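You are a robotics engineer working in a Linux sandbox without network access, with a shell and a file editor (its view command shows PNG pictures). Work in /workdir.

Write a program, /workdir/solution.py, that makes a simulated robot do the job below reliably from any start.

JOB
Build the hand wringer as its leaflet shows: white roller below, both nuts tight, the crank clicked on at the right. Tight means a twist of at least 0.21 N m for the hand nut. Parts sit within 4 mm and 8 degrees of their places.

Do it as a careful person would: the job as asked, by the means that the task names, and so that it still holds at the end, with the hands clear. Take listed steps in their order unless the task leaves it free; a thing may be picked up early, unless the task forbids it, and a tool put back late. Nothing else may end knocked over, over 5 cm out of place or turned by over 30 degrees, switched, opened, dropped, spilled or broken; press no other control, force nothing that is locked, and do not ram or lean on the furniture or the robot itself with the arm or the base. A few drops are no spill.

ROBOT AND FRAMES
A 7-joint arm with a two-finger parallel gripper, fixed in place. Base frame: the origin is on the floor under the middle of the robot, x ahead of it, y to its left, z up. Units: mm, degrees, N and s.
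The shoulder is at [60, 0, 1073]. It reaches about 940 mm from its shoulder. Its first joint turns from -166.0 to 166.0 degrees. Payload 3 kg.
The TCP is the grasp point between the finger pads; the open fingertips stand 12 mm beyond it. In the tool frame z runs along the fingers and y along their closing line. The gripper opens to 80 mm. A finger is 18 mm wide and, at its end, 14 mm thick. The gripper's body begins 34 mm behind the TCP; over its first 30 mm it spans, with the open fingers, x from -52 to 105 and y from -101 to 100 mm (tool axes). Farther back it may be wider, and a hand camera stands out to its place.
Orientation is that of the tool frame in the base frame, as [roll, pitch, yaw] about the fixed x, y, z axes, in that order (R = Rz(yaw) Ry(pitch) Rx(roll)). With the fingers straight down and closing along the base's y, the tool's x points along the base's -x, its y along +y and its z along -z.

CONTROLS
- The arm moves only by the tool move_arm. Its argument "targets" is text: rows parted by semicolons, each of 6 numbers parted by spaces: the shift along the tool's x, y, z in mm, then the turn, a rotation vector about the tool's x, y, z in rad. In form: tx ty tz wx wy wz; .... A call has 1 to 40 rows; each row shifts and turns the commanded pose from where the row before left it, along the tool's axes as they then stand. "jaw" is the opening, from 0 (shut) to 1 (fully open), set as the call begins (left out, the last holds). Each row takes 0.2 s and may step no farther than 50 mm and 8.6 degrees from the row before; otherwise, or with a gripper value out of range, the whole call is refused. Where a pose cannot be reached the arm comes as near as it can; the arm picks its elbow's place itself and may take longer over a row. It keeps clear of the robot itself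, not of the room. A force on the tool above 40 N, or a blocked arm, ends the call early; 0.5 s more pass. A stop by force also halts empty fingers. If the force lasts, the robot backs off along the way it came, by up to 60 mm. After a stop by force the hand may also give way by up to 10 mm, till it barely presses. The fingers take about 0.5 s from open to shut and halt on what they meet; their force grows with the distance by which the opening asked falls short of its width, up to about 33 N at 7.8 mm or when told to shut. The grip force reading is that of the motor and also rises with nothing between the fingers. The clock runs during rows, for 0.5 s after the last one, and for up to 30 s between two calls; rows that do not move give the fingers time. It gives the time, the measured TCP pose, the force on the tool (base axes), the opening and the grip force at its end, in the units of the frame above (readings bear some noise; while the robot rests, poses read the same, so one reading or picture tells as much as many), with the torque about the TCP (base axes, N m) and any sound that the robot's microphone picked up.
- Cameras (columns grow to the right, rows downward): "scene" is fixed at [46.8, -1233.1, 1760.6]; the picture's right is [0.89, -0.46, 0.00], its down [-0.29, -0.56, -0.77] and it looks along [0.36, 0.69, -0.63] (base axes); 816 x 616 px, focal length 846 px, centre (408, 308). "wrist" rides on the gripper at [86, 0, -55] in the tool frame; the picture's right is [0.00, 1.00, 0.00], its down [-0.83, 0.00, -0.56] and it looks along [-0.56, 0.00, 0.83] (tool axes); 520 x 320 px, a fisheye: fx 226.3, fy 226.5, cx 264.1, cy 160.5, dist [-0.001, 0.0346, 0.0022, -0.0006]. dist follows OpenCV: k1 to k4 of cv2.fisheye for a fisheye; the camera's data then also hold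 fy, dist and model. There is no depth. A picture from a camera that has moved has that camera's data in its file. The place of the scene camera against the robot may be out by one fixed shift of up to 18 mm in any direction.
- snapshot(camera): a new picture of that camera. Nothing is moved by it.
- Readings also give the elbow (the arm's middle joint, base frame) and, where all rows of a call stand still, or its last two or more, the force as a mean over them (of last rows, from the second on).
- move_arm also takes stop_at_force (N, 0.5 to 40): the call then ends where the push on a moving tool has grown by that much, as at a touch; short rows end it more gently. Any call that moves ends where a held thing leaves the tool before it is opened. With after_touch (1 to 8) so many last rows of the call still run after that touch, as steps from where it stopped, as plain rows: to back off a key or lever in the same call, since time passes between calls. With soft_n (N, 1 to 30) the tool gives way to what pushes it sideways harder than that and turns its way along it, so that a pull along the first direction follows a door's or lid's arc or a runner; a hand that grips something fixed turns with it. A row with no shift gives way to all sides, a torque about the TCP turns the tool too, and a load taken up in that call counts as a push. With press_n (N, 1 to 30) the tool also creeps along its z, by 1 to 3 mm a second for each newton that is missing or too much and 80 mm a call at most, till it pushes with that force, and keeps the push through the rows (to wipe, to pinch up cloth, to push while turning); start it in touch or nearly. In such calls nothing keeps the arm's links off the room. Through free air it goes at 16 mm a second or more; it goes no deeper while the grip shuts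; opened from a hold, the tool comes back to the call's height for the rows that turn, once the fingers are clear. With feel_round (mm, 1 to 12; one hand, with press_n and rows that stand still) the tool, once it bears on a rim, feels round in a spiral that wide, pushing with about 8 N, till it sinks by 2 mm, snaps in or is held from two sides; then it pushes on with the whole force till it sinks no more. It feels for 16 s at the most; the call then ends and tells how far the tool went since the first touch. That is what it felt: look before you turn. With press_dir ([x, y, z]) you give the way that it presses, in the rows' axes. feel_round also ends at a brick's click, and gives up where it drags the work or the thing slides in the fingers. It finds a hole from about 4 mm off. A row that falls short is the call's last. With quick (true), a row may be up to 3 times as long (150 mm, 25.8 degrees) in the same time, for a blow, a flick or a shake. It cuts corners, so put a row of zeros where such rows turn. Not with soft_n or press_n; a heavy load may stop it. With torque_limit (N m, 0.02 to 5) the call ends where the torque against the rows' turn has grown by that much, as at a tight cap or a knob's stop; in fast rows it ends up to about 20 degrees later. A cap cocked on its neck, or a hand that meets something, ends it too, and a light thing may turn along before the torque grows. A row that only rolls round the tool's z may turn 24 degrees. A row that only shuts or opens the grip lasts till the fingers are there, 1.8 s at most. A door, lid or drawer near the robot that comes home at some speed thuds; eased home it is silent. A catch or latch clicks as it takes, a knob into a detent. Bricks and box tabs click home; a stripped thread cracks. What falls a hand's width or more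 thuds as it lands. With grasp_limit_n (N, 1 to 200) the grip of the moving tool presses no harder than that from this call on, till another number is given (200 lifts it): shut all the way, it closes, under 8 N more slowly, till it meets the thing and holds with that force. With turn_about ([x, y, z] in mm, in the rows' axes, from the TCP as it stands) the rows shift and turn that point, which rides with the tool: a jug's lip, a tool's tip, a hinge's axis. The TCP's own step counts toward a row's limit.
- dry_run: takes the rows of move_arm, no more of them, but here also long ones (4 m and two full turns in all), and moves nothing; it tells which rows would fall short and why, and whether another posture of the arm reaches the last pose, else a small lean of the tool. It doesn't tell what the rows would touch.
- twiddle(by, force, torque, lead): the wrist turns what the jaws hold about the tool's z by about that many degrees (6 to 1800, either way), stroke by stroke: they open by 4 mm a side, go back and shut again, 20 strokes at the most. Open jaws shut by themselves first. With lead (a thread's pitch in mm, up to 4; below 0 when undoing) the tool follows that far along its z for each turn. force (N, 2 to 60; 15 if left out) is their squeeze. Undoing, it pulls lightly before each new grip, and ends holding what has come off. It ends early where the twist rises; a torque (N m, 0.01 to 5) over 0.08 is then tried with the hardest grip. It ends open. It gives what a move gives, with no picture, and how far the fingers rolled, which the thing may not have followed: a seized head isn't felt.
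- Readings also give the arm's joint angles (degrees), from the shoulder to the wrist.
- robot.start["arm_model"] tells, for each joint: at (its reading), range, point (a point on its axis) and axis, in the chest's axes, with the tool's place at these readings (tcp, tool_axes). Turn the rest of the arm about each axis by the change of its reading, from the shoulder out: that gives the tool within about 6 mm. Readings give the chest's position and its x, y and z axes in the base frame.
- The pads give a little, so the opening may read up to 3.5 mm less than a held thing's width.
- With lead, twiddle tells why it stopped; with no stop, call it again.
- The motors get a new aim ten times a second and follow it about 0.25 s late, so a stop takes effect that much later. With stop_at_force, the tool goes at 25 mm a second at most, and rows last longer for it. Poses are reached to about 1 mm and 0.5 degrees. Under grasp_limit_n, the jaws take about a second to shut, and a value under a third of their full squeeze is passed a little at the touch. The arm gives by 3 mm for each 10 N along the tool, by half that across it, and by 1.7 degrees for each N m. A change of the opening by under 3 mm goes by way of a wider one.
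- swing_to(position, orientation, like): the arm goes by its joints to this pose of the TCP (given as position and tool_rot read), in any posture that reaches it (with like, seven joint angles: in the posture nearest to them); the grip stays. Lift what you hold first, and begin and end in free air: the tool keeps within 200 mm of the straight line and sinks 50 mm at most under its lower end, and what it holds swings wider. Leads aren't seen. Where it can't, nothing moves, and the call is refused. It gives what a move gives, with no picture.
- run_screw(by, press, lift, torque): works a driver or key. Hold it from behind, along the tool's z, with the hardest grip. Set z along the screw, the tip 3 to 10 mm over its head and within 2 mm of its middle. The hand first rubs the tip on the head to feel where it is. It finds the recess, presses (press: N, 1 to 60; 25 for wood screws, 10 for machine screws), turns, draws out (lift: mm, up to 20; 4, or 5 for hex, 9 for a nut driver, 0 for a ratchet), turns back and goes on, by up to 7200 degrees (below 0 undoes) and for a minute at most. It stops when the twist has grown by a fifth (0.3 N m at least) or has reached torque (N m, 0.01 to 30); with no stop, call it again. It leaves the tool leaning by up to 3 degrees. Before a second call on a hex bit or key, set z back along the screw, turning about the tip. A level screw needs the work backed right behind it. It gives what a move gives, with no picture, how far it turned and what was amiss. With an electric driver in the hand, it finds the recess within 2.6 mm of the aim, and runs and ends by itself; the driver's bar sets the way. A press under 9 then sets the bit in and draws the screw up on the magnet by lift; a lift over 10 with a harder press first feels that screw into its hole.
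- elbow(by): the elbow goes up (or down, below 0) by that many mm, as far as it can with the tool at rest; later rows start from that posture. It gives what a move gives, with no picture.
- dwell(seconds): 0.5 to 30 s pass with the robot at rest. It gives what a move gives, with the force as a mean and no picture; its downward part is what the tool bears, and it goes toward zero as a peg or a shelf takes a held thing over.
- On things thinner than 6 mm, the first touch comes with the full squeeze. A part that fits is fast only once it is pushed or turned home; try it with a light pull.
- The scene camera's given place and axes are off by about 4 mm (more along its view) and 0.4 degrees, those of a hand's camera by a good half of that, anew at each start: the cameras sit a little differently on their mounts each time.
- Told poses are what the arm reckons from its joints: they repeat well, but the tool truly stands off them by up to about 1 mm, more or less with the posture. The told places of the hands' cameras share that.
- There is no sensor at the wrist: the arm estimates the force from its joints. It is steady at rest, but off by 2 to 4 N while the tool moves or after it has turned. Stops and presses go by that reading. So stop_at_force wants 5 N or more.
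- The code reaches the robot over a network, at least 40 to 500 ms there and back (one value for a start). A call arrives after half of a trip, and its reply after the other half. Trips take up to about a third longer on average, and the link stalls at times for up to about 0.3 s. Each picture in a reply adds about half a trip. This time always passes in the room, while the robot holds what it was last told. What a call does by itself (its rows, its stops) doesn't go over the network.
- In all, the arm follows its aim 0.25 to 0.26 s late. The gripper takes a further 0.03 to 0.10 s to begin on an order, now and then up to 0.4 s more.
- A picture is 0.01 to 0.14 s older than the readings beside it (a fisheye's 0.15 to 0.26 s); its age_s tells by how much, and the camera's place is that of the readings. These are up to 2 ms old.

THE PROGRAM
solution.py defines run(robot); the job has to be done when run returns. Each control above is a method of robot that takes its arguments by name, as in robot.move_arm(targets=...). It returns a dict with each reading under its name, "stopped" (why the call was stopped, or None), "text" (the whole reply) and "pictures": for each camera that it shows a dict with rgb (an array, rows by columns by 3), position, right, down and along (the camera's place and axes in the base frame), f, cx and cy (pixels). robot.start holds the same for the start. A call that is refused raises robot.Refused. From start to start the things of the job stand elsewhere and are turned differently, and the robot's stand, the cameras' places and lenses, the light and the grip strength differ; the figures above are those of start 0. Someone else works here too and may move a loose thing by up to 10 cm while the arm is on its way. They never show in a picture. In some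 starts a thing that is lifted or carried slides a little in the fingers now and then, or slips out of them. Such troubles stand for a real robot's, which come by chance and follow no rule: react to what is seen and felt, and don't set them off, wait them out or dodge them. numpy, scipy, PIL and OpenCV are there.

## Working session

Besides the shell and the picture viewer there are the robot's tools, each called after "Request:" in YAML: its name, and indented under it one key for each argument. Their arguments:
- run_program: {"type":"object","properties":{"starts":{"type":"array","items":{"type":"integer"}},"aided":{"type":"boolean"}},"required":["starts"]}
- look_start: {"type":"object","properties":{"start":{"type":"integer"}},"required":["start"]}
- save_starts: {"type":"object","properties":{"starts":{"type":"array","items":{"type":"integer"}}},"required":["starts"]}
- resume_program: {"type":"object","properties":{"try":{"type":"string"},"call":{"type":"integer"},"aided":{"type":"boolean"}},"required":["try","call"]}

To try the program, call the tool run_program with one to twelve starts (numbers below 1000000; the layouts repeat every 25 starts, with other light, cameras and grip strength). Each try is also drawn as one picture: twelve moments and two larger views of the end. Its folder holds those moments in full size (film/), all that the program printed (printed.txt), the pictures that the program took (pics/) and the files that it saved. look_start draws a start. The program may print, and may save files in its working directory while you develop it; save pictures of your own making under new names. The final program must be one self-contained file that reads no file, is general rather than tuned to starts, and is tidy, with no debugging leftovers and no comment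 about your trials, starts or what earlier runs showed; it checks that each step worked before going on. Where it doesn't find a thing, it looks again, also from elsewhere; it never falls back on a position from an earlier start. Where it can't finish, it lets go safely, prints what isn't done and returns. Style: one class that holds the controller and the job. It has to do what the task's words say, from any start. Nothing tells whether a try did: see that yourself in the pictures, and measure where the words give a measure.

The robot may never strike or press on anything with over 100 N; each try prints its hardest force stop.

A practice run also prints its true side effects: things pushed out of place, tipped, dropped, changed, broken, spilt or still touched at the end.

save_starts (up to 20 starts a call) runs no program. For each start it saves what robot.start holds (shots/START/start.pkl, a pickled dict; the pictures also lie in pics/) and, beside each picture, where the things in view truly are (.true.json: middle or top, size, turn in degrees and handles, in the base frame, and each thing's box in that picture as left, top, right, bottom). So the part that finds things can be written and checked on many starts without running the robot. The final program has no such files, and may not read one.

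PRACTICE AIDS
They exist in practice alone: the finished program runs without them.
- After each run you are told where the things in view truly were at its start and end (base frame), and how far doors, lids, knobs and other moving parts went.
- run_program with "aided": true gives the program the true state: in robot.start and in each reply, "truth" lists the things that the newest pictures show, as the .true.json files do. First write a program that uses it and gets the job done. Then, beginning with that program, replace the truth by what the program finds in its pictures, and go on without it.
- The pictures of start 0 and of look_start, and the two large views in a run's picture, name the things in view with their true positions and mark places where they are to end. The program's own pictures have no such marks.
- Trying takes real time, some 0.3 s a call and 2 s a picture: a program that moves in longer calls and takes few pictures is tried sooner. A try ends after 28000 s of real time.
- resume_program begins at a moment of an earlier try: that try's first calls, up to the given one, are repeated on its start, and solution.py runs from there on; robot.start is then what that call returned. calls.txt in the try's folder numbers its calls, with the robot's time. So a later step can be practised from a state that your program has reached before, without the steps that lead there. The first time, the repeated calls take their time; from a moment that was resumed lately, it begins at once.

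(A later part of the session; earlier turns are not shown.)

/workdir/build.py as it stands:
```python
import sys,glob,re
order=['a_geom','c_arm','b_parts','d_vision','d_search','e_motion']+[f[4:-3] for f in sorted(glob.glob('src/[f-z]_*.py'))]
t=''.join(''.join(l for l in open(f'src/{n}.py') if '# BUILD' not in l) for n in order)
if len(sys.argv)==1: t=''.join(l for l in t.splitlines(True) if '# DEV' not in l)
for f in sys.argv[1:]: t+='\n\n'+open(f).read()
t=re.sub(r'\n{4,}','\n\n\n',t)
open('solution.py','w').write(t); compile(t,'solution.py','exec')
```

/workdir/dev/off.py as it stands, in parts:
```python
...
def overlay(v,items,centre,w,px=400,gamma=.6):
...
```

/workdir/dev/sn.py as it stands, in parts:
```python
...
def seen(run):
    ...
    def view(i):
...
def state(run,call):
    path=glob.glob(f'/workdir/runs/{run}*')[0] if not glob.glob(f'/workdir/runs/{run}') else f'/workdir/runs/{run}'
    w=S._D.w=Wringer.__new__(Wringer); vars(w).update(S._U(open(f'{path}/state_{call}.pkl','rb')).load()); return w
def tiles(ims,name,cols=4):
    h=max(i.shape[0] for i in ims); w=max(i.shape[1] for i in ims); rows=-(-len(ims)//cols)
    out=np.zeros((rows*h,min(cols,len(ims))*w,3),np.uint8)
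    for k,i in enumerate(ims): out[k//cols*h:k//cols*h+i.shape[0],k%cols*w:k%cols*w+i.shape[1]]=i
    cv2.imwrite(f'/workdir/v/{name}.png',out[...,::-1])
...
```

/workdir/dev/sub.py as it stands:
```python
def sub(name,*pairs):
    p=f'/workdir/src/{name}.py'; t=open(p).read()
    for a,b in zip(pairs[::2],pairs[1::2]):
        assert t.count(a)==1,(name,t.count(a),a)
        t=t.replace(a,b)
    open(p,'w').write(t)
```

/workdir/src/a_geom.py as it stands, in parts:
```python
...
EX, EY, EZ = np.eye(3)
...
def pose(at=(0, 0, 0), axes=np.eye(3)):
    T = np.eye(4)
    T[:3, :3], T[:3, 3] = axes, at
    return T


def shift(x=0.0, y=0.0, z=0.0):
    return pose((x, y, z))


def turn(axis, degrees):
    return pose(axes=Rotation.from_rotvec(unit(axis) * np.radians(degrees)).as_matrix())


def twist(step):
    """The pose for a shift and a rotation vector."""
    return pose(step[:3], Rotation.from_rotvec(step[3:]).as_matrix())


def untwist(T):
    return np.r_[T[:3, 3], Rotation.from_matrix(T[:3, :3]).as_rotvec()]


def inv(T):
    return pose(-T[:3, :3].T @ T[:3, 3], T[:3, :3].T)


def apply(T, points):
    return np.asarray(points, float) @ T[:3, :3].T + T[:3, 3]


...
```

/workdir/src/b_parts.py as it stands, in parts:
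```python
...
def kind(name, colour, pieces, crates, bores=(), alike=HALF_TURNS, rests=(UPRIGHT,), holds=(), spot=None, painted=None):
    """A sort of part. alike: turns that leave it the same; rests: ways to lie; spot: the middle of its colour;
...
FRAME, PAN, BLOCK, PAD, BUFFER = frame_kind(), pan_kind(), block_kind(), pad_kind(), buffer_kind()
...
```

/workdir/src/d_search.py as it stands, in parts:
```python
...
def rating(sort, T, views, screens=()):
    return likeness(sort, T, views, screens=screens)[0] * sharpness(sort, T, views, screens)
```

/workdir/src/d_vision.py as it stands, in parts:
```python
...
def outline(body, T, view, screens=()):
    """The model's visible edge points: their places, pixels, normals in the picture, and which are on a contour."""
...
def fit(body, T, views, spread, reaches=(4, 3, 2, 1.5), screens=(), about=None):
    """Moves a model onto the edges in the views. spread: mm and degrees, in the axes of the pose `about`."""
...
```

View /workdir/runs/019_start1/film.png

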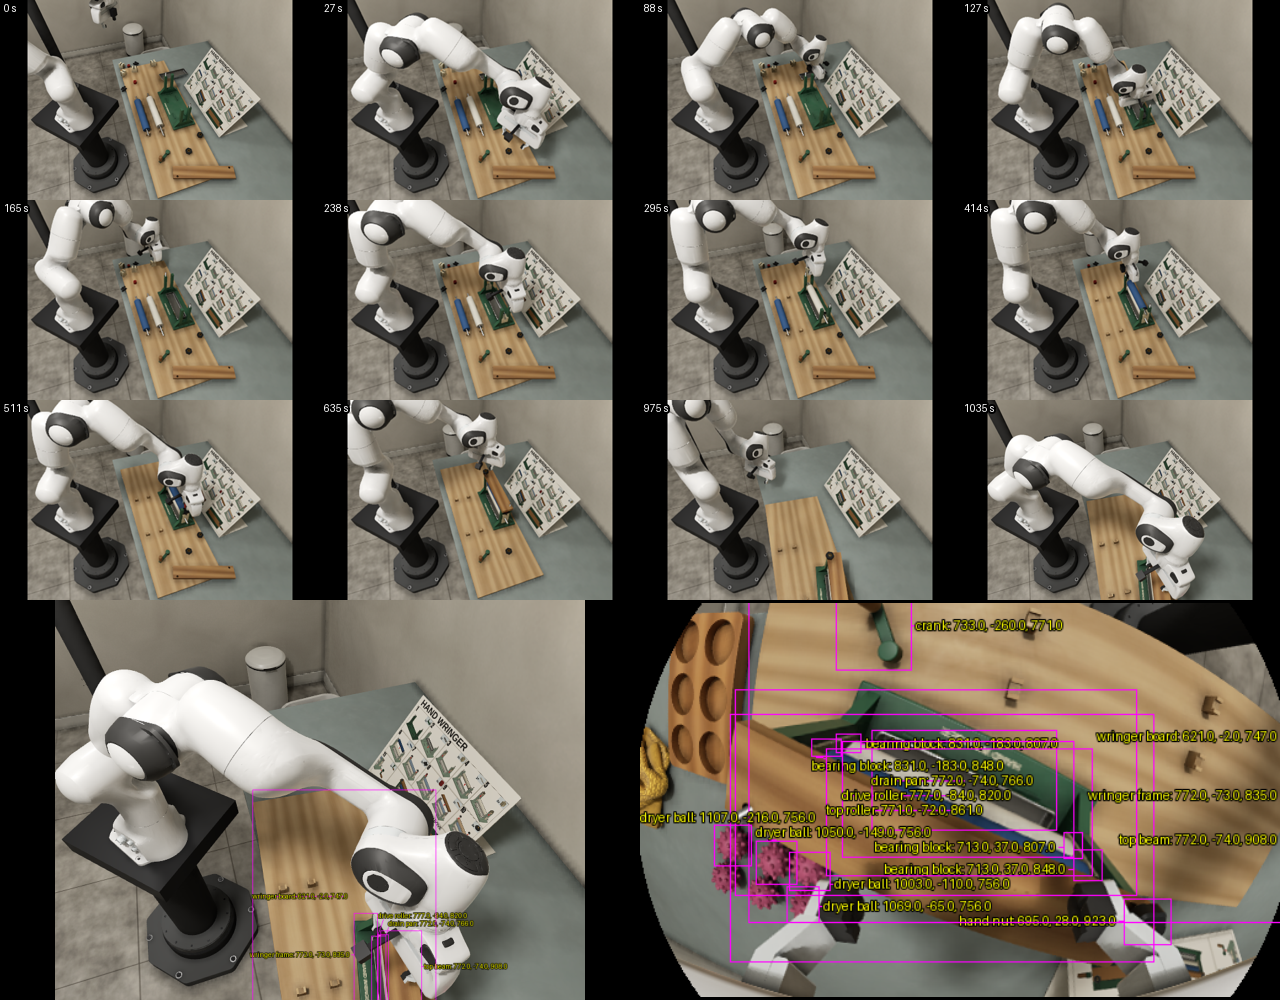

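```bash
cd /workdir && for r in 1 3 8; do ls -l --time-style=full-iso runs/019_start$r | awk '{print $7,$9}' | sort | sed -n '2p;$p'; done; ./lh 019_start3 . 250 | awk '/MARK left hand nut/{f=1} f' | grep -E "TROUBLE|MARK|twi|built|truth hand|plan|held|other" | head -70
```

```text
00:00:00.000000000 calls.txt
06:24:34.167175660 film
00:00:00.000000000 calls.txt
06:45:25.319119472 film
00:00:00.000000000 calls.txt
06:25:14.931173830 film
== MARK left hand nut call 338 cpu 114
plan 23.56 grip [-0.00 0.00 15.5 -180.0 20.0 -15.0] skew [0.00 0.00 0.00] open 50 direct False change 0.97 0.53
plan 60.21 grip [0.00 -0.00 16.0 180.0 -40.0 135.0] skew [0.00 0.00 0.00] open 50 direct False change 0.42 1.93
plan 65.75 grip [-0.00 -0.00 15.9 -180.0 -30.0 -105.0] skew [0.00 0.00 0.00] open 40 direct False change 0.12 1.85
 #102 held hand nut [184.5 49.7 43.1 -0.80 0.06 11.8] score 0.30 pics [89]
 #103 held hand nut [397.9 -82.7 39.9 -0.44 -0.07 -149.8] score 0.33 pics [90]
plan 0.02 grip [0.00 -0.00 14.0 180.0 0.00 0.00] skew [0.00 0.00 0.00] open 50 direct True change 0.70 2.81
 #106 held hand nut [398.3 -83.0 43.9 0.10 -0.30 24.9] score 0.30 pics [94]
 #107 held hand nut [-125.1 -20.7 199.1 0.03 -0.27 -120.2] score 0.22 pics [95]
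== MARK lined call 398 cpu 136
 #110 built hand nut [-124.7 -20.6 179.0 -0.00 0.04 18.0] score 0.31 pics [96]
  truth hand nut [-124.0 -20.9 188.3] 0 -108.00 [922.0, 939.0]
   c408 t793 twidd by=1080 lead=1.25 torque=0.21 [-123.9 -20.5 189.8] F [1.80 -0.50 -3.40] w 50.20 {'mean force': [-0.64, -1.71, -3.34], 'fingers rolled': 1080.0, 'strokes': 7} 
 #112 built hand nut [-125.3 -20.9 175.1 0.04 0.16 6.33] score 0.36 pics [97]
  truth hand nut [-124.9 -21.0 184.3] 0 -111.00 [918.0, 935.0]
   c418 t874 twidd by=1063 lead=1.25 torque=0.21 [-124.9 -20.5 186.4] F [0.20 -1.60 -4.50] w 49.60 {'mean force': [-0.8, 0.05, -4.76], 'fingers rolled': 1063.0, 'strokes': 7} 
 #114 built hand nut [-125.4 -20.8 171.0 0.08 0.11 24.2] score 0.31 pics [98]
  truth hand nut [-125.2 -21.1 180.4] 0 -97.00 [915.0, 932.0]
twist 0.55 -0.01
== MARK right hand nut call 442 cpu 138
plan 0.02 grip [0.00 0.00 14.0 180.0 0.00 0.00] skew [0.00 0.00 0.00] open 50 direct True change 1.49 1.40
 #116 held hand nut [373.9 53.7 44.2 -0.05 -0.62 48.2] score 0.27 pics [101]
 #117 held hand nut [125.2 20.6 199.1 -0.03 0.30 -0.02] score 0.30 pics [102]
== MARK lined call 463 cpu 139
 #120 built hand nut [128.2 20.6 179.3 0.04 -0.10 12.5] score 0.26 pics [103]
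  truth hand nut [-124.0 -21.1 180.9] 0 -137.00 [915.0, 932.0]
  truth hand nut [129.3 20.9 189.1] 0 67.00 [922.0, 939.0]
   c473 t1009 twidd by=1080 lead=1.25 torque=0.21 [129.2 20.5 190.5] F [-0.50 0.00 -3.41] w 48.80 {'mean force': [0.11, 0.45, -3.78], 'fingers rolled': 1050.0, 'strokes': 7} 
 #122 built hand nut [135.1 21.2 174.2 0.05 0.05 36.7] score 0.28 pics [104]
  truth hand nut [-127.2 -20.1 182.1] 0 -137.00 [915.0, 932.0]
  truth hand nut [132.6 21.8 186.3] 0 97.00 [919.0, 936.0]
twist 0.13 0.20
twist 0.25 0.15
twist 0.33 0.09
== MARK crank call 543 cpu 140
plan 38.04 grip [-0.00 -0.00 13.6 180.0 0.00 0.00] skew [0.00 0.00 0.00] open 40 direct False change 1.14 0.21
 #124 held crank [253.2 -55.2 46.8 -0.03 0.48 11.7] score 0.04 pics [107]
 #125 held crank [332.7 -43.3 41.5 0.04 0.89 150.2] score 0.05 pics [108]
plan 38.68 grip [0.00 0.00 15.8 180.0 20.0 180.0] skew [0.00 0.00 0.00] open 40 direct True change 0.71 0.04
 #128 held crank [340.3 -46.8 46.9 0.01 -0.75 150.6] score 0.31 pics [112]
 #129 held crank [209.3 -0.46 78.4 -5.27 89.7 -5.32] score 0.20 pics [113]
== MARK lined call 582 cpu 145
TROUBLE the crank sits badly in the fingers
 #131 held crank [361.3 -43.6 41.0 -0.17 1.25 150.9] score 0.31 pics [114]
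plan 62.66 grip [0.00 0.00 16.1 180.0 -50.0 0.00] skew [0.00 0.00 0.00] open 40 direct True change 0.58 0.28
 #134 held crank [363.2 -46.7 40.9 0.29 -2.76 150.1] score 0.30 pics [118]
 #135 held crank [283.6 0.81 84.1 -178.5 86.4 -178.8] score 0.21 pics [119]
== MARK lined call 613 cpu 149
   c616 t1265 move_ press_n=12 feel_round=3 press_dir=[-1.093, -0.004, 0.897] [256.1 1.76 104.3] F [-0.00 0.62 -0.33] w 20.90 {'stopped': 'stopped in row 10: it sank and bears again, or is held from two sides', 'mean force': [-0.42, -6.49, 1.2], 'the
TROUBLE the crank sits badly in the fingers
   c619 t1273 swing  [439.6 -21.9 249.3] F [2.26 -2.09 -1.21] w 0.00 {'stopped': 'the held thing left the tool', 'heard': 'thud'} 
TROUBLE the crank slipped out of the fingers
plan 130.60 grip [56.0 2.18 34.0 90.0 -90.0 0.00] skew [0.00 0.00 0.00] open 36 direct False change 2.14 3.15
 #139 held crank [374.3 -98.6 61.6 89.9 -0.10 22.4] score 0.18 pics [128]
 #140 held crank [511.1 -98.5 55.7 89.6 0.04 90.3] score 0.26 pics [129]
plan 127.35 grip [56.0 2.31 34.0 90.0 -90.0 0.00] skew [0.00 0.00 0.00] open 36 direct False change 0.56 0.09
TROUBLE the crank slipped out of the fingers
plan 127.55 grip [56.0 2.51 34.0 90.0 90.0 0.00] skew [0.00 0.00 0.00] open 36 direct False change 1.72 0.85
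 #147 held crank [518.7 -97.8 58.5 89.2 0.02 87.5] score 0.28 pics [137]
 #148 held crank [510.6 -98.9 56.3 89.8 0.45 90.0] score 0.28 pics [138]
plan 127.42 grip [56.0 2.38 34.0 90.0 90.0 0.00] skew [0.00 0.00 0.00] open 36 direct False change 1.53 0.50
 #151 held crank [510.3 -98.8 59.5 89.5 0.40 89.2] score 0.25 pics [144]
 #152 held crank [511.5 -99.3 54.3 83.7 0.09 90.3] score 0.30 pics [145]
plan 127.46 grip [56.0 2.42 34.0 90.0 90.0 0.00] skew [0.00 0.00 0.00] open 36 direct False change 1.13 0.54
 #155 held crank [508.9 -98.6 60.2 89.7 0.38 89.7] score 0.24 pics [151]
 #156 held crank [510.8 -99.6 55.8 90.1 0.11 90.3] score 0.25 pics [152]
plan 127.39 grip [56.0 2.36 34.0 90.0 90.0 0.00] skew [0.00 0.00 0.00] open 36 direct False change 2.33 1.07
 #160 held crank [511.3 -99.0 59.3 90.7 0.16 90.5] score 0.26 pics [158]
 #161 held crank [510.7 -98.9 55.2 89.9 0.05 90.0] score 0.25 pics [159]
plan 127.42 grip [56.0 2.38 34.0 90.0 90.0 0.00] skew [0.00 0.00 0.00] open 36 direct False change 1.43 0.41
```

```bash
cd /workdir && for r in 1 3 8; do echo == $r; ./lh 019_start$r "built|TROUBLE|drag|room|frame frame|press_n" 130 | awk '/frame frame/{f=$11; next} {print $0, "| frame", f}' | head -32; done
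```

```text
== 1
   c41 t109 move_ press_n=8 feel_round=3 press_dir=[-0.009, 0.005, 1.0] [4.36 -1.00 33.9] F [-0.85 0.85 0.30] w 55.70 {'stopped':  | frame 0.80
   c42 t127 move_ press_n=8 feel_round=3 press_dir=[-0.014, 0.007, 1.0] [3.73 0.63 33.4] F [4.73 -9.13 8.09] w 55.70 {'mean force' | frame 0.80
   c50 t146 move_ press_n=8 feel_round=6 press_dir=[-0.002, 0.005, 1.0] [-2.53 0.50 30.6] F [-2.55 -2.40 0.10] w 55.70 {'stopped': | frame 0.81
 #22 built drain pan [-0.25 -0.05 12.0 -0.25 0.44 0.28] score 0.35 pics [16] | frame 0.76
 #28 built bearing block [-125.7 0.05 59.0 -0.00 -0.23 0.46] score 0.19 pics [21] | frame 0.78
 #30 built bearing block [-125.1 -0.04 44.0 0.12 -0.01 0.42] score 0.45 pics [21, 22] | frame 0.76
 #36 built bearing block [124.9 0.05 44.0 0.04 -0.09 -0.57] score 0.35 pics [27] | frame 0.84
room hand nut 8.65 8.65 | frame 0.84
 #43 built white roller [-0.07 -0.11 77.8 0.00 0.26 0.04] score 0.77 pics [32] | frame 0.84
 #49 built bearing block [-124.9 0.32 84.5 -0.03 0.07 -0.50] score 0.36 pics [37] | frame 0.83
 #55 built bearing block [124.9 -0.01 84.4 0.03 -0.02 -1.16] score 0.39 pics [42] | frame 0.83
room hand nut 8.65 8.65 | frame 0.83
 #61 built blue roller [0.13 0.26 118.1 0.00 -0.08 0.30] score 0.50 pics [47] | frame 0.82
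 #67 built pressure pad [-125.2 -0.14 125.1 0.04 0.06 0.34] score 0.25 pics [52] | frame 0.77
 #73 built pressure pad [125.4 0.22 125.4 0.01 0.02 -0.50] score 0.23 pics [57] | frame 0.79
 #80 built buffer [-124.9 -0.40 136.8 0.05 0.05 -0.17] score 0.32 pics [62] | frame 0.81
 #87 built buffer [125.2 -0.41 136.6 0.12 -0.02 0.05] score 0.45 pics [67] | frame 0.80
room hand nut 8.74 17.71 | frame 0.80
 #92 built top beam [0.40 -0.47 158.3 -0.05 -0.13 -0.14] score 0.62 pics [72] | frame 0.46
 #104 built hand nut [-125.8 -20.5 179.6 -0.04 0.03 48.1] score 0.33 pics [83] | frame 0.78
 #106 built hand nut [-126.4 -20.7 174.7 0.10 0.00 35.4] score 0.32 pics [84] | frame 0.73
 #108 built hand nut [-129.6 -21.7 171.5 0.12 0.07 11.2] score 0.27 pics [85] | frame 0.54
 #114 built hand nut [175.9 32.3 161.3 0.07 -0.01 0.81] score 0.04 pics [90] | frame 0.37
 #116 built hand nut [347.9 75.0 153.9 0.00 -0.01 11.5] score 0.01 pics [90, 91] | frame 0.41
 #118 built hand nut [2750.7 759.7 97.5 0.01 0.00 0.24] score 0.01 pics [90, 91, 92] | frame 0.47
TROUBLE the right hand nut is not seen in its place | frame 0.47
TROUBLE the arm did not get there (None) | frame 0.47
TROUBLE the arm did not get there (the force on the tool passed its limit at 40 N (the readings are from after the stop) | frame 0.47
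TROUBLE the arm did not get there (the force on the tool passed its limit at 40 N (the readings are from after the stop) | frame 0.47
TROUBLE the arm did not get there (the force on the tool passed its limit at 40 N (the readings are from after the stop) | frame 0.47
TROUBLE the arm did not get there (the force on the tool passed its limit at 40 N (the readings are from after the stop) | frame 0.47
== 3
   c42 t105 move_ press_n=8 feel_round=3 press_dir=[-0.172, 0.001, 0.985] [1.43 -0.86 30.2] F [1.50 -2.10 2.30] w 55.80 {'stopped' | frame 0.53
 #20 built drain pan [-0.51 0.30 11.2 0.02 -0.09 -0.32] score 0.36 pics [15] | frame 0.60
TROUBLE the bearing block slipped out of the fingers | frame 0.60
 #29 built bearing block [-125.2 0.10 44.0 -0.03 0.00 0.05] score 0.19 pics [24] | frame 0.73
 #35 built bearing block [125.0 -0.11 44.0 -0.01 0.02 0.71] score 0.23 pics [29] | frame 0.73
room crank 48.38 48.38 | frame 0.73
room hand nut 1.42 11.90 | frame 0.73
room bearing block 46.03 46.03 | frame 0.73
 #41 built white roller [-0.29 -0.23 77.4 0.00 0.07 0.24] score 0.76 pics [34] | frame 0.75
 #47 built bearing block [-124.8 0.37 84.3 -0.07 0.06 -0.11] score 0.26 pics [39] | frame 0.73
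 #57 built bearing block [124.8 0.04 84.4 0.00 -0.09 0.01] score 0.23 pics [49] | frame 0.76
room crank 48.37 48.37 | frame 0.76
room hand nut 11.90 11.90 | frame 0.76
   c212 t394 move_ press_n=8 feel_round=3 press_dir=[-0.184, -0.001, 0.983] [-3.34 0.51 120.3] F [-3.51 -3.10 4.60] w 39.60 {'mean | frame 0.81
 #63 built blue roller [-0.00 0.20 117.6 0.01 -0.09 0.00] score 0.55 pics [54] | frame 0.78
 #69 built pressure pad [-125.3 0.65 125.6 -0.02 -0.03 -0.27] score 0.29 pics [59] | frame 0.79
 #75 built pressure pad [125.4 -0.13 125.1 0.01 0.03 0.56] score 0.21 pics [64] | frame 0.79
 #81 built buffer [-125.4 -0.32 137.3 0.07 -0.06 -0.03] score 0.36 pics [69] | frame 0.77
 #87 built buffer [124.8 -0.05 136.7 -0.01 0.04 0.04] score 0.43 pics [74] | frame 0.79
room crank 48.38 48.38 | frame 0.79
room hand nut 11.49 21.15 | frame 0.79
drag top beam [25.0 0.03 0.00] [477.6 -85.5 12.8 180.0 0.00 150.0] | frame 0.79
   c313 t559 move_ press_n=10 press_dir=[0.002, -0.002, 1.0] [502.7 -83.8 13.9] F [-3.11 0.29 11.3] w 0.00   | frame 0.79
 #94 built top beam [-0.06 0.38 158.1 0.00 0.09 0.02] score 0.57 pics [82] | frame 0.42
 #110 built hand nut [-124.7 -20.6 179.0 -0.00 0.04 18.0] score 0.31 pics [96] | frame 0.73
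 #112 built hand nut [-125.3 -20.9 175.1 0.04 0.16 6.33] score 0.36 pics [97] | frame 0.68
 #114 built hand nut [-125.4 -20.8 171.0 0.08 0.11 24.2] score 0.31 pics [98] | frame 0.72
 #120 built hand nut [128.2 20.6 179.3 0.04 -0.10 12.5] score 0.26 pics [103] | frame 0.59
 #122 built hand nut [135.1 21.2 174.2 0.05 0.05 36.7] score 0.28 pics [104] | frame 0.54
   c584 t1173 move_ press_n=12 feel_round=3 press_dir=[0.36, 0.001, 1.063] [209.1 -0.92 77.2] F [9.54 0.97 2.07] w 20.70 {'mean fo | frame 0.52
   c585 t1190 move_ press_n=12 feel_round=3 press_dir=[0.363, -0.002, 1.062] [208.6 -0.60 74.6] F [7.86 3.97 1.76] w 20.70 {'mean  | frame 0.52
TROUBLE the crank sits badly in the fingers | frame 0.52
== 8
 #20 built drain pan [-0.31 -0.72 12.7 -0.42 0.69 -0.07] score 0.34 pics [15] | frame 0.77
TROUBLE the bearing block slipped out of the fingers | frame 0.77
   c83 t172 move_ press_n=8 feel_round=3 press_dir=[-0.007, -0.004, 1.0] [-125.6 -0.15 124.2] F [1.27 0.28 2.50] w 24.50 {'stopped | frame 0.75
 #29 built bearing block [-124.9 -0.22 44.1 0.05 0.02 -0.22] score 0.15 pics [25] | frame 0.77
 #31 built bearing block [-124.8 0.25 44.1 -0.10 0.00 -0.30] score 0.38 pics [25, 26] | frame 0.70
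 #37 built bearing block [124.9 0.37 44.1 -0.06 -0.03 0.11] score 0.32 pics [31] | frame 0.81
room buffer 13.01 13.01 | frame 0.81
room hand nut 0.02 0.02 | frame 0.81
 #44 built white roller [0.16 0.29 77.8 -0.00 0.27 0.08] score 0.75 pics [36] | frame 0.83
 #50 built bearing block [-124.9 0.37 84.3 -0.05 -0.01 0.14] score 0.25 pics [41] | frame 0.68
 #56 built bearing block [125.0 0.40 84.6 -0.04 -0.04 -0.02] score 0.29 pics [46] | frame 0.79
room buffer 13.01 13.47 | frame 0.79
room hand nut 0.02 0.02 | frame 0.79
 #61 built blue roller [0.03 -0.08 118.2 0.00 0.17 -0.17] score 0.60 pics [51] | frame 0.83
 #67 built pressure pad [-125.0 -0.44 125.2 -0.01 0.06 0.25] score 0.22 pics [56] | frame 0.76
 #73 built pressure pad [125.4 0.33 125.6 -0.06 0.02 -0.15] score 0.21 pics [61] | frame 0.79
 #79 built buffer [-124.9 0.22 136.7 0.04 0.02 0.01] score 0.39 pics [66] | frame 0.72
 #85 built buffer [125.1 0.20 137.2 -0.02 0.02 0.01] score 0.10 pics [71] | frame 0.78
 #87 built buffer [126.9 0.66 137.0 -0.11 0.26 0.02] score 0.42 pics [71, 72] | frame 0.70
room hand nut 0.01 12.20 | frame 0.70
 #92 built top beam [-0.19 0.59 158.5 0.05 -0.01 0.09] score 0.53 pics [77] | frame 0.40
 #103 built hand nut [-125.1 -20.5 179.2 -0.14 -0.08 47.6] score 0.36 pics [89] | frame 0.40
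 #105 built hand nut [-125.3 -20.9 175.2 0.22 0.01 47.8] score 0.31 pics [90] | frame 0.64
 #107 built hand nut [-125.6 -20.7 172.1 -0.01 0.02 0.55] score 0.30 pics [91] | frame 0.69
 #113 built hand nut [126.8 19.2 180.0 0.02 -0.07 18.9] score 0.28 pics [96] | frame 0.59
 #115 built hand nut [131.1 18.6 179.9 0.07 0.10 28.2] score 0.17 pics [97] | frame 0.62
 #117 built hand nut [141.8 13.1 198.9 0.10 -0.09 35.0] score 0.06 pics [98] | frame 0.52
 #119 built hand nut [185.7 -7.84 287.3 -0.14 -0.11 17.6] score 0.02 pics [99] | frame 0.43
 #121 built hand nut [460.6 -178.4 659.0 -0.01 0.01 -0.03] score 0.00 pics [100] | frame 0.44
TROUBLE a pose is out of reach | frame 0.44
TROUBLE a pose is out of reach | frame 0.44
```

```bash
cd /workdir && python - <<'EOF'
import sys; sys.path.insert(0,'/workdir/dev')
from sub import sub
sub('d_vision','''    return about @ twist(moves) @ within
''','''    return rigid(about @ twist(moves) @ within)
''','''    return twist(untwist(pose(picture["position"], np.column_stack([picture[k] for k in ("right", "down", "along")]))))''',
'''    return rigid(pose(picture["position"], np.column_stack([picture[k] for k in ("right", "down", "along")])))''')
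sub('c_arm','tool=twist(untwist(tool))','tool=rigid(tool)')
sub('a_geom','''def inv(T):
    return pose(-T[:3, :3].T @ T[:3, 3], T[:3, :3].T)
''','''def rigid(T):
    """The pose with its rounding errors taken out."""
    return twist(untwist(T))
''','import numpy as np\n','import numpy as np\nfrom numpy.linalg import inv\n')
EOF
./lh 019_start1 . 260 | awk '/MARK drain pan/{f=1} /MARK left lower/{f=0} f' | grep -v "move_  \[" | cut -c1-200;  ./lh 019_start3 . 260 | awk '/MARK drain pan/{f=1} /MARK left lower/{f=0} f' | tail -14| cut -c1-200; ./lh 019_start3 . 400 | awk '/MARK blue/{f=1} /MARK left pres/{f=0} f' | tail -17 | cut -c1-330
```

```text
== MARK drain pan call 23 cpu 75
   c26 t78 move_ jaw=0.93 [-269.2 99.2 144.5] F [-0.78 2.34 -1.00] w 73.90  
 #15 kept drain pan [-265.7 86.5 -0.88 1.63 5.92 97.5] score 0.35 pics [11, 12]
   last view 0.39 truth off [-0.43 1.28 0.45]
plan 19.02 grip [-0.00 -0.00 17.0 180.0 0.00 0.00] skew [0.00 0.00 0.00] open 74 direct True change 0.48 0.37
   c30 t87 move_ stop_at_force=10 [-266.1 88.3 16.0] F [-0.21 1.48 1.80] w 73.90  
   c31 t88 move_ jaw=0.00 [-265.8 88.2 15.8] F [-0.28 1.69 2.30] w 55.70 g 44.40  
 #16 held drain pan [-265.6 87.7 44.8 1.53 6.51 97.5] score 0.28 pics [13]
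   slide [-0.14 0.20 0.00 -0.07 -0.54 0.16] [0.28 0.24 0.15 0.12] truth off [1.35 -0.38 -0.89]
 #17 held drain pan [0.46 0.69 29.5 0.04 0.11 0.35] score 0.40 pics [14]
   slide [-0.02 0.04 -0.15 -0.03 0.07 -0.15] [0.40 0.40 0.17 0.13] truth off [0.71 -0.21 0.04]
 #18 frame frame [-0.07 0.21 -0.32 0.00 0.00 -0.01] score 0.80 pics [14]
== MARK lined call 39 cpu 76
   c40 t101 move_ stop_at_force=7 [0.33 1.19 37.4] F [0.78 -1.20 1.00] w 55.70 {'stopped': "stopped in row 3: touch", 'stopped in row 3': "the force on the tool changed by as much as was asked; the co
offset [0.28 0.95 8.79]
   c41 t109 move_ press_n=8 feel_round=3 press_dir=[-0.009, 0.005, 1.0] [4.36 -1.00 33.9] F [-0.85 0.85 0.30] w 55.70 {'stopped': 'stopped in row 10: it sank and bears again, or is held from two sides
offset [4.31 -1.24 5.29]
   c42 t127 move_ press_n=8 feel_round=3 press_dir=[-0.014, 0.007, 1.0] [3.73 0.63 33.4] F [4.73 -9.13 8.09] w 55.70 {'mean force': [-0.41, -0.02, 6.49], 'the tool went since the first touch': [0.6, 1
offset [3.67 0.39 4.79]
offset [3.67 0.39 4.79]
 #19 held drain pan [0.51 0.98 29.7 -0.07 -1.22 -0.15] score 0.39 pics [15]
   slide [-0.24 0.02 -0.42 -0.03 1.13 -0.06] [0.39 0.42 0.15 0.31] truth off [1.65 -0.41 -0.13]
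 #20 frame frame [-0.04 0.06 -0.26 0.00 0.00 -0.03] score 0.81 pics [15]
== MARK lined call 48 cpu 77
   c49 t137 move_ stop_at_force=7 [0.37 0.43 34.2] F [-0.49 -0.92 -0.30] w 55.70 {'stopped': "stopped in row 3: touch", 'stopped in row 3': "the force on the tool changed by as much as was asked; the 
offset [0.08 0.16 5.96]
   c50 t146 move_ press_n=8 feel_round=6 press_dir=[-0.002, 0.005, 1.0] [-2.53 0.50 30.6] F [-2.55 -2.40 0.10] w 55.70 {'stopped': 'stopped in row 10: it sank and bears again, or is held from two side
offset [-2.82 0.24 2.36]
offset [-2.82 0.24 2.36]
   c51 t148 move_ jaw=0.82 [-2.39 0.50 30.6] F [-1.20 -1.77 -0.70] w 65.50  
   c53 t150 move_ jaw=1.00 [-1.76 0.67 63.9] F [-0.85 0.57 -1.00] w 79.50  
 #21 frame frame [-0.38 -0.38 -0.14 -0.00 0.00 0.02] score 0.76 pics [16]
 #22 built drain pan [-0.25 -0.05 12.0 -0.25 0.44 0.28] score 0.35 pics [16]
  truth drain pan [-0.45 1.74 24.6] 0 135.00 [756.0, 776.0]
 #18 frame frame [-0.00 0.77 -0.03 0.00 0.00 0.02] score 0.53 pics [14]
   c40 t97 move_  [0.53 0.44 37.2] F [-0.30 1.00 -1.30] w 55.80  
== MARK lined call 40 cpu 66
   c41 t98 move_ stop_at_force=7 [0.63 0.34 36.0] F [1.20 -0.70 0.80] w 55.80 {'stopped': "stopped in row 2: touch", 'stopped in row 2': "the force on the tool changed by as much as was asked; the com
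offset [0.31 0.26 8.12]
   c42 t105 move_ press_n=8 feel_round=3 press_dir=[-0.172, 0.001, 0.985] [1.43 -0.86 30.2] F [1.50 -2.10 2.30] w 55.80 {'stopped': 'stopped in row 10: it sank and bears again, or is held from two sid
offset [1.11 -0.94 2.32]
offset [1.11 -0.94 2.32]
   c43 t106 move_ jaw=0.82 [1.43 -0.76 30.1] F [1.30 -1.80 1.50] w 65.60  
   c44 t107 move_  [1.82 -1.38 63.5] F [1.00 -0.60 0.40] w 65.60  
   c45 t108 move_ jaw=1.00 [1.72 -1.18 63.7] F [0.80 -0.20 1.40] w 79.70  
 #19 frame frame [-0.12 -0.58 -0.07 -0.00 0.00 0.03] score 0.60 pics [15]
 #20 built drain pan [-0.51 0.30 11.2 0.02 -0.09 -0.32] score 0.36 pics [15]
  truth drain pan [0.85 -0.07 23.5] 0 90.00 [756.0, 776.0]
 #60 held blue roller [-0.59 0.32 146.7 0.01 0.31 -0.06] score 0.54 pics [53]
   slide [-0.09 0.09 0.56 0.02 -0.06 0.01] [0.54 0.54 0.25 0.22] truth off [2.06 0.35 0.77]
 #61 frame frame [0.02 -0.11 -0.01 -0.00 0.00 0.00] score 0.81 pics [53]
   c210 t374 move_  [0.55 0.09 141.3] F [1.10 1.10 -3.40] w 39.40  
== MARK lined call 210 cpu 95
   c211 t376 move_ stop_at_force=7 [-0.14 -0.30 128.5] F [-1.30 -0.29 -3.00] w 39.40 {'stopped': "stopped in row 7: touch", 'stopped in row 7': "the force on the tool changed by as much as was asked; the commanded pose now lies on the row's line, as far along as the tool got"} 
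offset [-0.54 -0.54 8.40]
   c212 t394 move_ press_n=8 feel_round=3 press_dir=[-0.184, -0.001, 0.983] [-3.34 0.51 120.3] F [-3.51 -3.10 4.60] w 39.60 {'mean force': [-0.9, 0.62, 2.75], 'the tool went since the first touch': [0.6, 3.4, -0.5]} 
offset [-3.74 0.27 0.20]
offset [-3.74 0.27 0.20]
   c213 t397 move_ jaw=0.62 [-3.24 0.41 120.4] F [-0.70 0.10 -0.50] w 49.60  
   c214 t398 move_  [-0.85 1.97 163.0] F [-0.20 1.20 -0.40] w 49.60  
   c215 t399 move_ jaw=1.00 [-0.95 1.97 162.9] F [-0.40 1.40 -0.20] w 79.60  
 #62 frame frame [-0.11 -0.02 0.05 -0.00 0.00 -0.06] score 0.78 pics [54]
 #63 built blue roller [-0.00 0.20 117.6 0.01 -0.09 0.00] score 0.55 pics [54]
  truth drive roller [13.7 0.14 77.3] 90 0.00 [797.0, 844.0]
  truth top roller [-1.33 0.12 118.3] 90 0.00 [837.0, 884.0]
```

```bash
cd /workdir && python build.py dev/harness.py && cd dev && cat > /tmp/q.py <<'EOF'
from sn import *
D=seen('019_start1'); ims=[]
F=D.frame
st=state('019_start1',23); F=st.frame
for i,x in ((1,-100),(2,-100),(3,100),(4,100),(14,-100),(14,100),(16,-100),(16,100)):
    ims.append(overlay(D.view(i),[],apply(F,(x,0,14)),110,380))
tiles(ims,'a',4)
EOF
PYTHONPATH=. python /tmp/q.py; for r in 008_start1 008_start17 008_start2 010_start21 010_start4 010_start8 019_start8; do ../lh $r/ . 200 | awk '/MARK drain pan/{f=1} /MARK left lower/{f=0} f' | grep -E "^offset|held drain|slide" | tail -5 | cut -c1-150; echo; done
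```

```text
Traceback (most recent call last):
  File "/tmp/q.py", line 1, in <module>
    from sn import *
  File "/workdir/dev/sn.py", line 2, in <module>
    import solution as S
  File "/workdir/solution.py", line 11, in <module>
    import cv2
ModuleNotFoundError: No module named 'cv2'
sed: can't read /workdir/runs/008_start1/*/log.txt: No such file or directory
sed: can't read /workdir/runs/008_start17/*/log.txt: No such file or directory
sed: can't read /workdir/runs/008_start2/*/log.txt: No such file or directory
sed: can't read /workdir/runs/010_start21/*/log.txt: No such file or directory
sed: can't read /workdir/runs/010_start4/*/log.txt: No such file or directory
sed: can't read /workdir/runs/010_start8/*/log.txt: No such file or directory
sed: can't read /workdir/runs/019_start8/*/log.txt: No such file or directory
```

View /workdir/v/a.png

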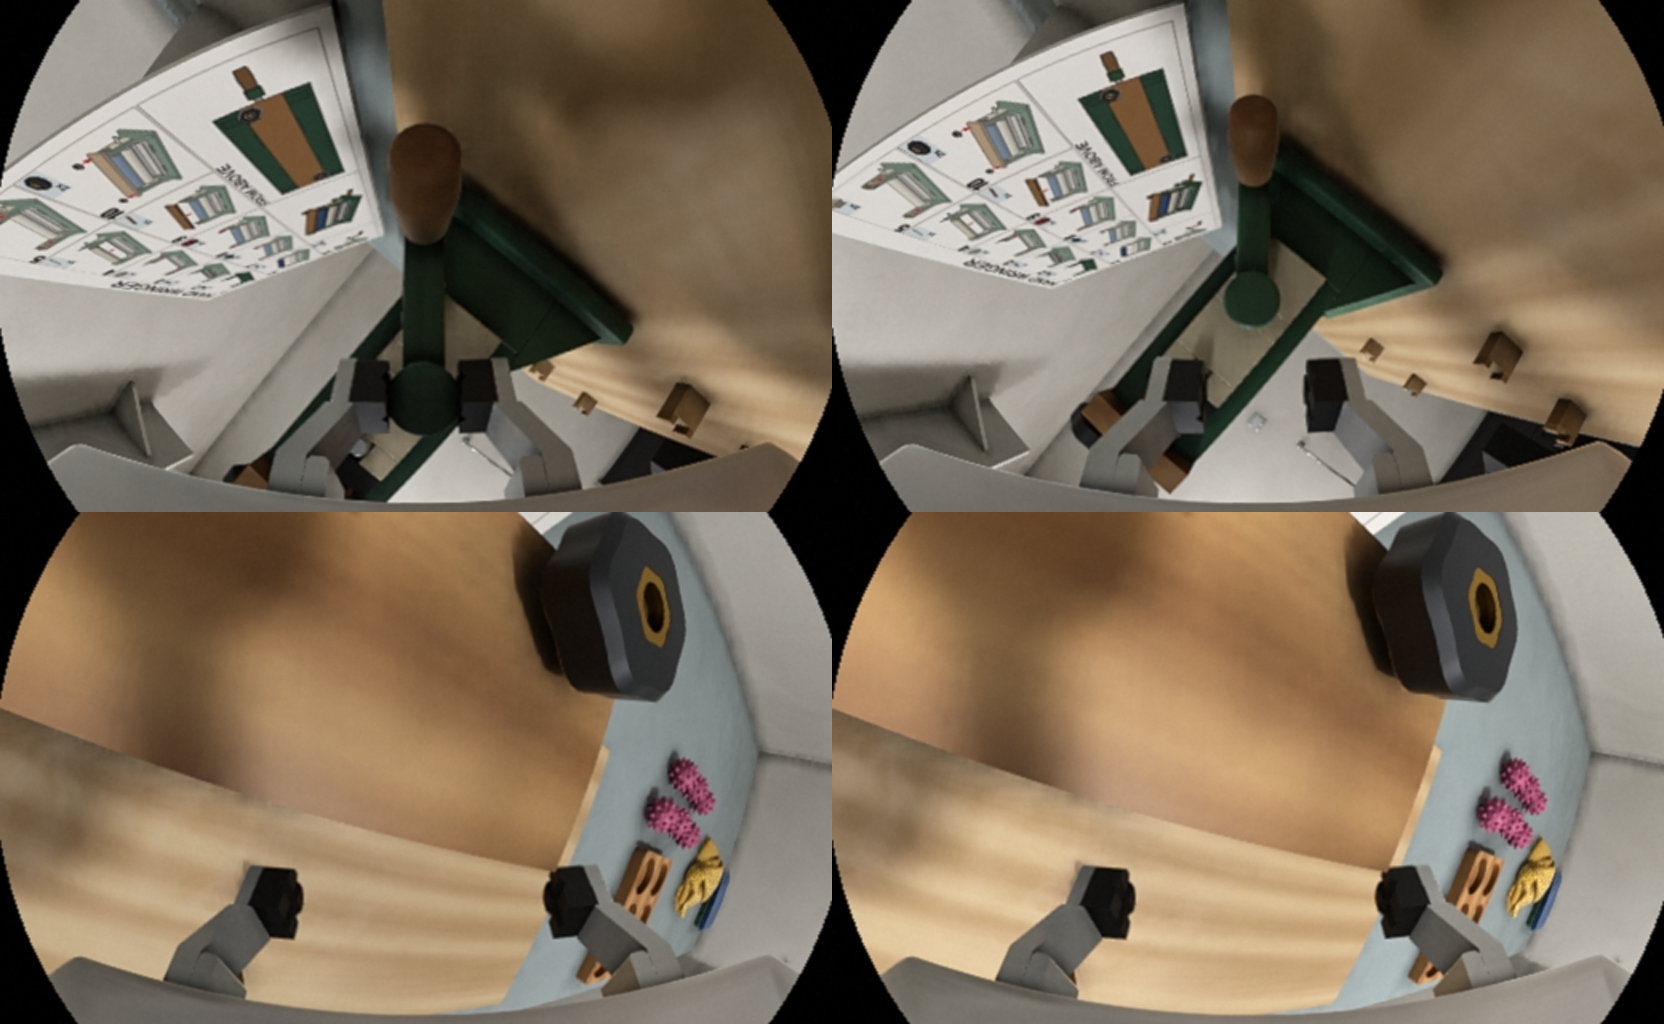

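```bash
cd /workdir && sed -i 's#/workdir/runs/$1\*/log.txt#$(ls /workdir/runs/$1/log.txt 2>/dev/null || ls /workdir/runs/$1*/log.txt)#' lh && cd dev && cp /tmp/q.py q.py && python q.py; for r in 008_start1 008_start17 008_start2 010_start21 010_start4 010_start8 019_start8; do ../lh $r . 200 | awk '/MARK drain pan/{f=1} /MARK left lower/{f=0} f' | grep -E "^offset|held drain|slide" | tail -4 | cut -c1-150; echo; done
```

```text
   slide [-0.44 0.05 0.52 -0.04 0.94 -0.04]
 #17 held drain pan [-0.93 -0.05 29.5 0.07 0.87 179.8] score 0.38 pics [14]
   slide [1.05 -0.02 -0.28 0.02 -0.85 0.07]
offset [0.23 0.45 2.08]

 #16 held drain pan [-365.6 36.8 44.3 0.14 0.45 176.6] score 0.32 pics [13]
   slide [0.03 0.03 0.52 -0.01 0.72 -0.04]

 #16 held drain pan [0.49 -0.75 28.4 -0.20 -1.19 179.7] score 0.17 pics [14]
   slide [-0.41 0.07 1.21 -0.03 1.08 0.17]
offset [-0.29 -0.01 4.09]
offset [0.31 -0.36 3.89]

 #18 held drain pan [0.13 -0.53 28.9 -0.16 0.03 179.9] score 0.39 pics [14]
   slide [0.38 0.04 0.19 0.00 -0.09 0.16]
offset [-0.11 0.27 5.45]
offset [2.00 1.19 2.26]

 #17 held drain pan [-0.02 0.28 29.9 0.19 -1.38 -179.9] score 0.25 pics [14]
   slide [0.18 0.02 -0.22 -0.01 -1.34 0.00]
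offset [-0.09 0.47 6.74]
offset [-1.40 -0.90 6.15]

   slide [-0.21 0.10 0.58 -0.06 0.27 -0.02] [0.33 0.33 0.34 0.24] truth off [-0.15 0.14 -3.18]
offset [0.20 0.14 0.24]
offset [0.20 0.14 0.24]
offset [0.20 0.14 0.24]
```

View /workdir/v/a.png

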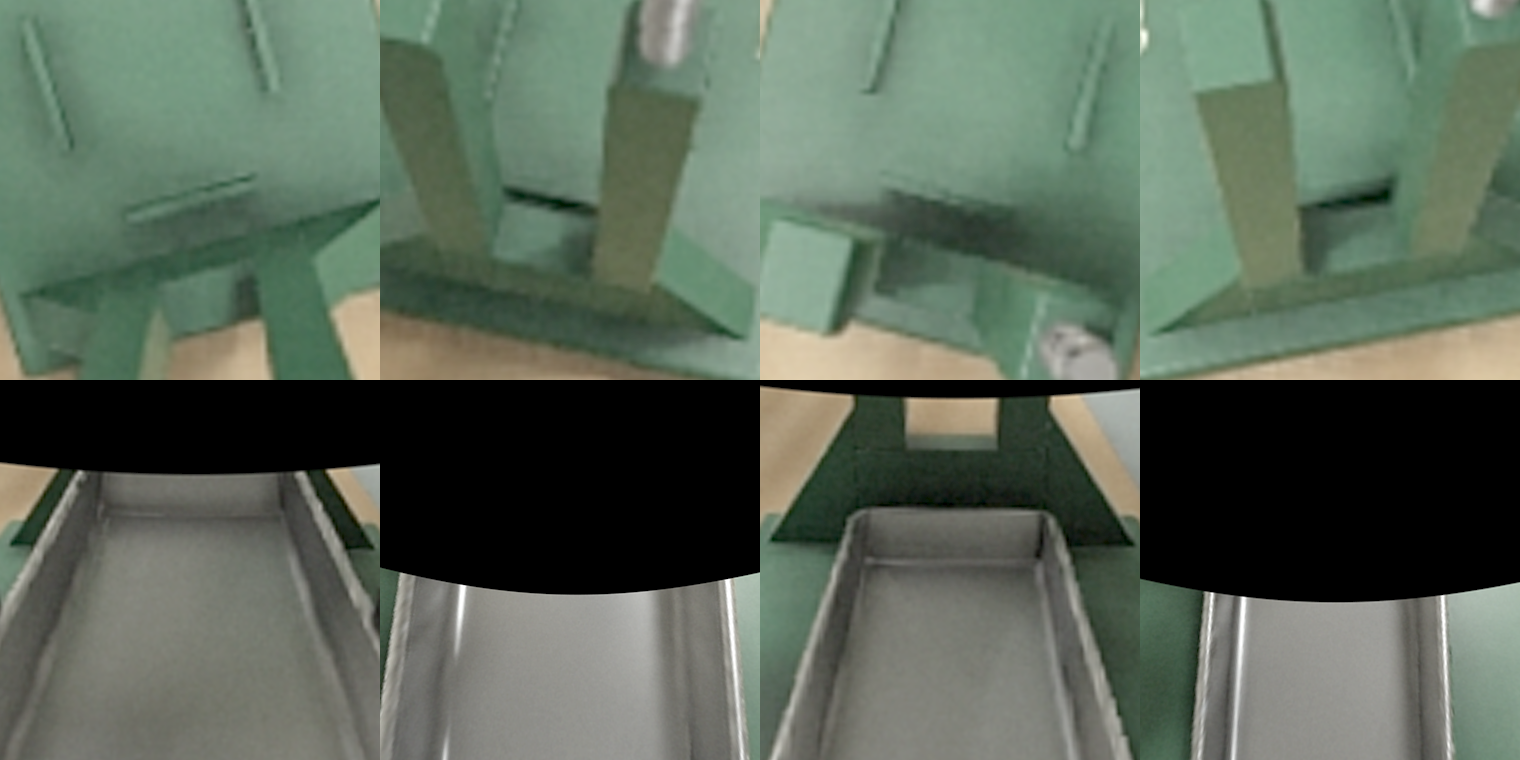

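```bash
cd /workdir && grep -hE " gone | shifted " runs/*/log.txt | head; cd dev && cat > q.py <<'EOF'
from sn import *
import re,os
rng=np.random.default_rng(0)
for run in ('019_start1','019_start3','019_start8'):
    D=seen(run); calls=[int(m) for m in re.findall(r'MARK lined call (\d+)',open(D.path+'/log.txt').read())]
    out=[]
    for c in calls:
        w=state(run,c)
        if abs(np.linalg.det(w.frame)-1)>1e-3: break
        i=max(k for k,p in enumerate(D.pics) if p['call']<=c); v=D.view(i)
        scr=[(p.kind.body,p.pose) for p in w.built.values()]+[(w.held.kind.body,v.tool@w.held.in_hand)]
        def r(T):
            T=fit(FRAME.body,T,[v],(1.5, 1.5, 0.3, 0.02, 0.02, 0.2),(4,3,2,1.5),scr,T); return rating(FRAME,T,[v],scr)
        bad=[r(w.frame@shift(*(turn(EZ,rng.uniform(0,360))[:2,0]*d))) for d in (15,25,40,60,80,100)]
        out.append('%s L%d %.2f/%.2f'%(w.held.kind.name.split()[-1],outline(FRAME.body,w.frame,v,scr).lengths.sum(),r(w.frame),max(bad)))
    print(run,' | '.join(out))
EOF
python q.py
```

```text
 #35 gone bearing block [-343.9 -131.2 -0.01 0.00 0.00 111.4] score 0.00 pics [32]
 #14 shifted drain pan [-277.1 97.1 -3.92 0.99 4.17 75.9] score 0.29 pics [12]
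 #20 gone crank [42.4 -203.2 0.64 0.03 0.07 149.6] score 0.16 pics [32]
 #22 gone crank [42.8 -203.8 0.37 0.01 -0.01 -72.0] score 0.06 pics [33]
 #96 gone hand nut [214.0 0.30 -0.01 -0.00 -0.01 12.9] score 0.01 pics [84]
 #98 gone hand nut [224.3 73.4 1.60 -36.1 8.70 11.6] score 0.02 pics [85]
 #94 gone hand nut [240.5 59.0 -0.42 -0.01 -0.00 49.2] score 0.00 pics [79]
019_start1 pan L610 0.00/0.04 | pan L602 0.00/0.38 | block L1747 0.57/0.15 | block L1630 0.59/0.10 | roller L460 0.00/0.01 | block L1600 0.59/0.07 | block L1305 0.56/0.23 | roller L453 0.00/0.02 | pad L1244 0.51/0.15 | pad L1271 0.54/0.07 | buffer L1377 0.57/0.08 | buffer L1262 0.54/0.09 | beam L0 0.00/0.00
019_start3 pan L452 0.31/0.16 | block L1749 0.47/0.18 | block L1779 0.51/0.08 | roller L546 0.48/0.05 | block L1446 0.44/0.10 | block L1563 0.49/0.16 | roller L455 0.34/0.23 | pad L1276 0.46/0.10 | pad L1247 0.48/0.10 | buffer L1249 0.36/0.04 | buffer L1237 0.51/0.20 | beam L0 0.00/0.00 | nut L1201 0.43/0.21
019_start8 pan L529 0.59/0.08 | block L1721 0.50/0.17 | block L1632 0.55/0.15 | roller L450 0.00/0.09 | block L1372 0.45/0.08 | block L1284 0.49/0.08 | roller L12 0.00/0.00 | pad L1237 0.38/0.17 | pad L1245 0.48/0.08 | buffer L1345 0.39/0.14 | buffer L1236 0.52/0.07 | beam L0 0.00/0.00 | nut L268 0.00/0.07
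```

```bash
cd /workdir && for r in 3 8; do ./lh 019_start$r . 170 | grep -E "found hand nut|kept hand|fresh hand|gone|MARK (left hand|top)|last view" | grep -B3 -A6 -E "gone|found hand" | grep -E "hand|MARK" | head -16; echo; done; cd dev; python sn.py 019_start8 94 95 >/dev/null; grep -E "found hand nut" ../runs/019_start1/log.txt | head -3
```

```text
 #12 found hand nut [215.0 -0.36 0.14 0.00 0.00 12.5] score 0.34 pics [5, 6]
 #13 found hand nut [373.5 52.0 -0.10 -0.00 -0.00 49.4] score 0.31 pics [5, 6]
== MARK left hand nut call 338 cpu 114
 #95 kept hand nut [213.7 0.79 0.02 0.00 -0.01 13.1] score 0.19 pics [83, 84]
 #96 gone hand nut [214.0 0.30 -0.01 -0.00 -0.01 12.9] score 0.01 pics [84]
 #97 found hand nut [223.9 73.0 1.57 -36.1 8.59 11.5] score 0.21 pics [84]
 #98 gone hand nut [224.3 73.4 1.60 -36.1 8.70 11.6] score 0.02 pics [85]
 #99 found hand nut [184.6 44.9 0.16 -0.00 -0.01 15.4] score 0.38 pics [85]
 #100 kept hand nut [184.2 45.0 0.19 -0.00 -0.00 13.5] score 0.36 pics [86, 87]
 #101 kept hand nut [184.3 45.0 0.27 -0.01 0.01 11.6] score 0.35 pics [86, 87, 88]
 #104 found hand nut [398.2 -83.1 0.10 -0.00 -0.00 27.6] score 0.35 pics [91]
 #105 kept hand nut [398.6 -83.1 -0.49 -0.00 -0.01 24.8] score 0.24 pics [92, 93]
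 #115 kept hand nut [374.2 53.2 -0.45 -0.01 -0.01 48.0] score 0.33 pics [99, 100]

 #12 found hand nut [307.2 -3.93 -0.34 -0.00 0.00 13.5] score 0.34 pics [5, 6]
 #13 found hand nut [242.1 58.0 -0.30 0.00 -0.00 46.8] score 0.31 pics [5, 6]
== MARK left hand nut call 309 cpu 116
 #93 kept hand nut [242.2 58.6 -0.38 -0.01 -0.00 48.0] score 0.17 pics [78, 79]
 #94 gone hand nut [240.5 59.0 -0.42 -0.01 -0.00 49.2] score 0.00 pics [79]
 #95 found hand nut [209.2 4.92 -0.26 0.00 -0.00 -3.14] score 0.32 pics [79]
 #96 kept hand nut [209.4 4.42 -0.10 0.01 -0.00 -5.08] score 0.38 pics [80, 81]
 #99 found hand nut [360.0 -123.8 -0.04 -0.01 -0.01 4.05] score 0.34 pics [84]
 #100 kept hand nut [360.6 -124.1 -0.39 -0.01 -0.01 4.36] score 0.35 pics [85, 86]
 #108 kept hand nut [308.4 -3.93 -0.55 -0.01 -0.01 11.7] score 0.35 pics [92, 93]

 #12 found hand nut [282.5 -35.3 -0.30 -0.00 0.00 45.1] score 0.40 pics [5, 6]
 #13 found hand nut [217.1 59.3 0.08 0.00 0.01 11.9] score 0.35 pics [5, 6]
 #96 found hand nut [401.5 -124.9 0.47 -0.01 -0.01 46.7] score 0.34 pics [77]
```

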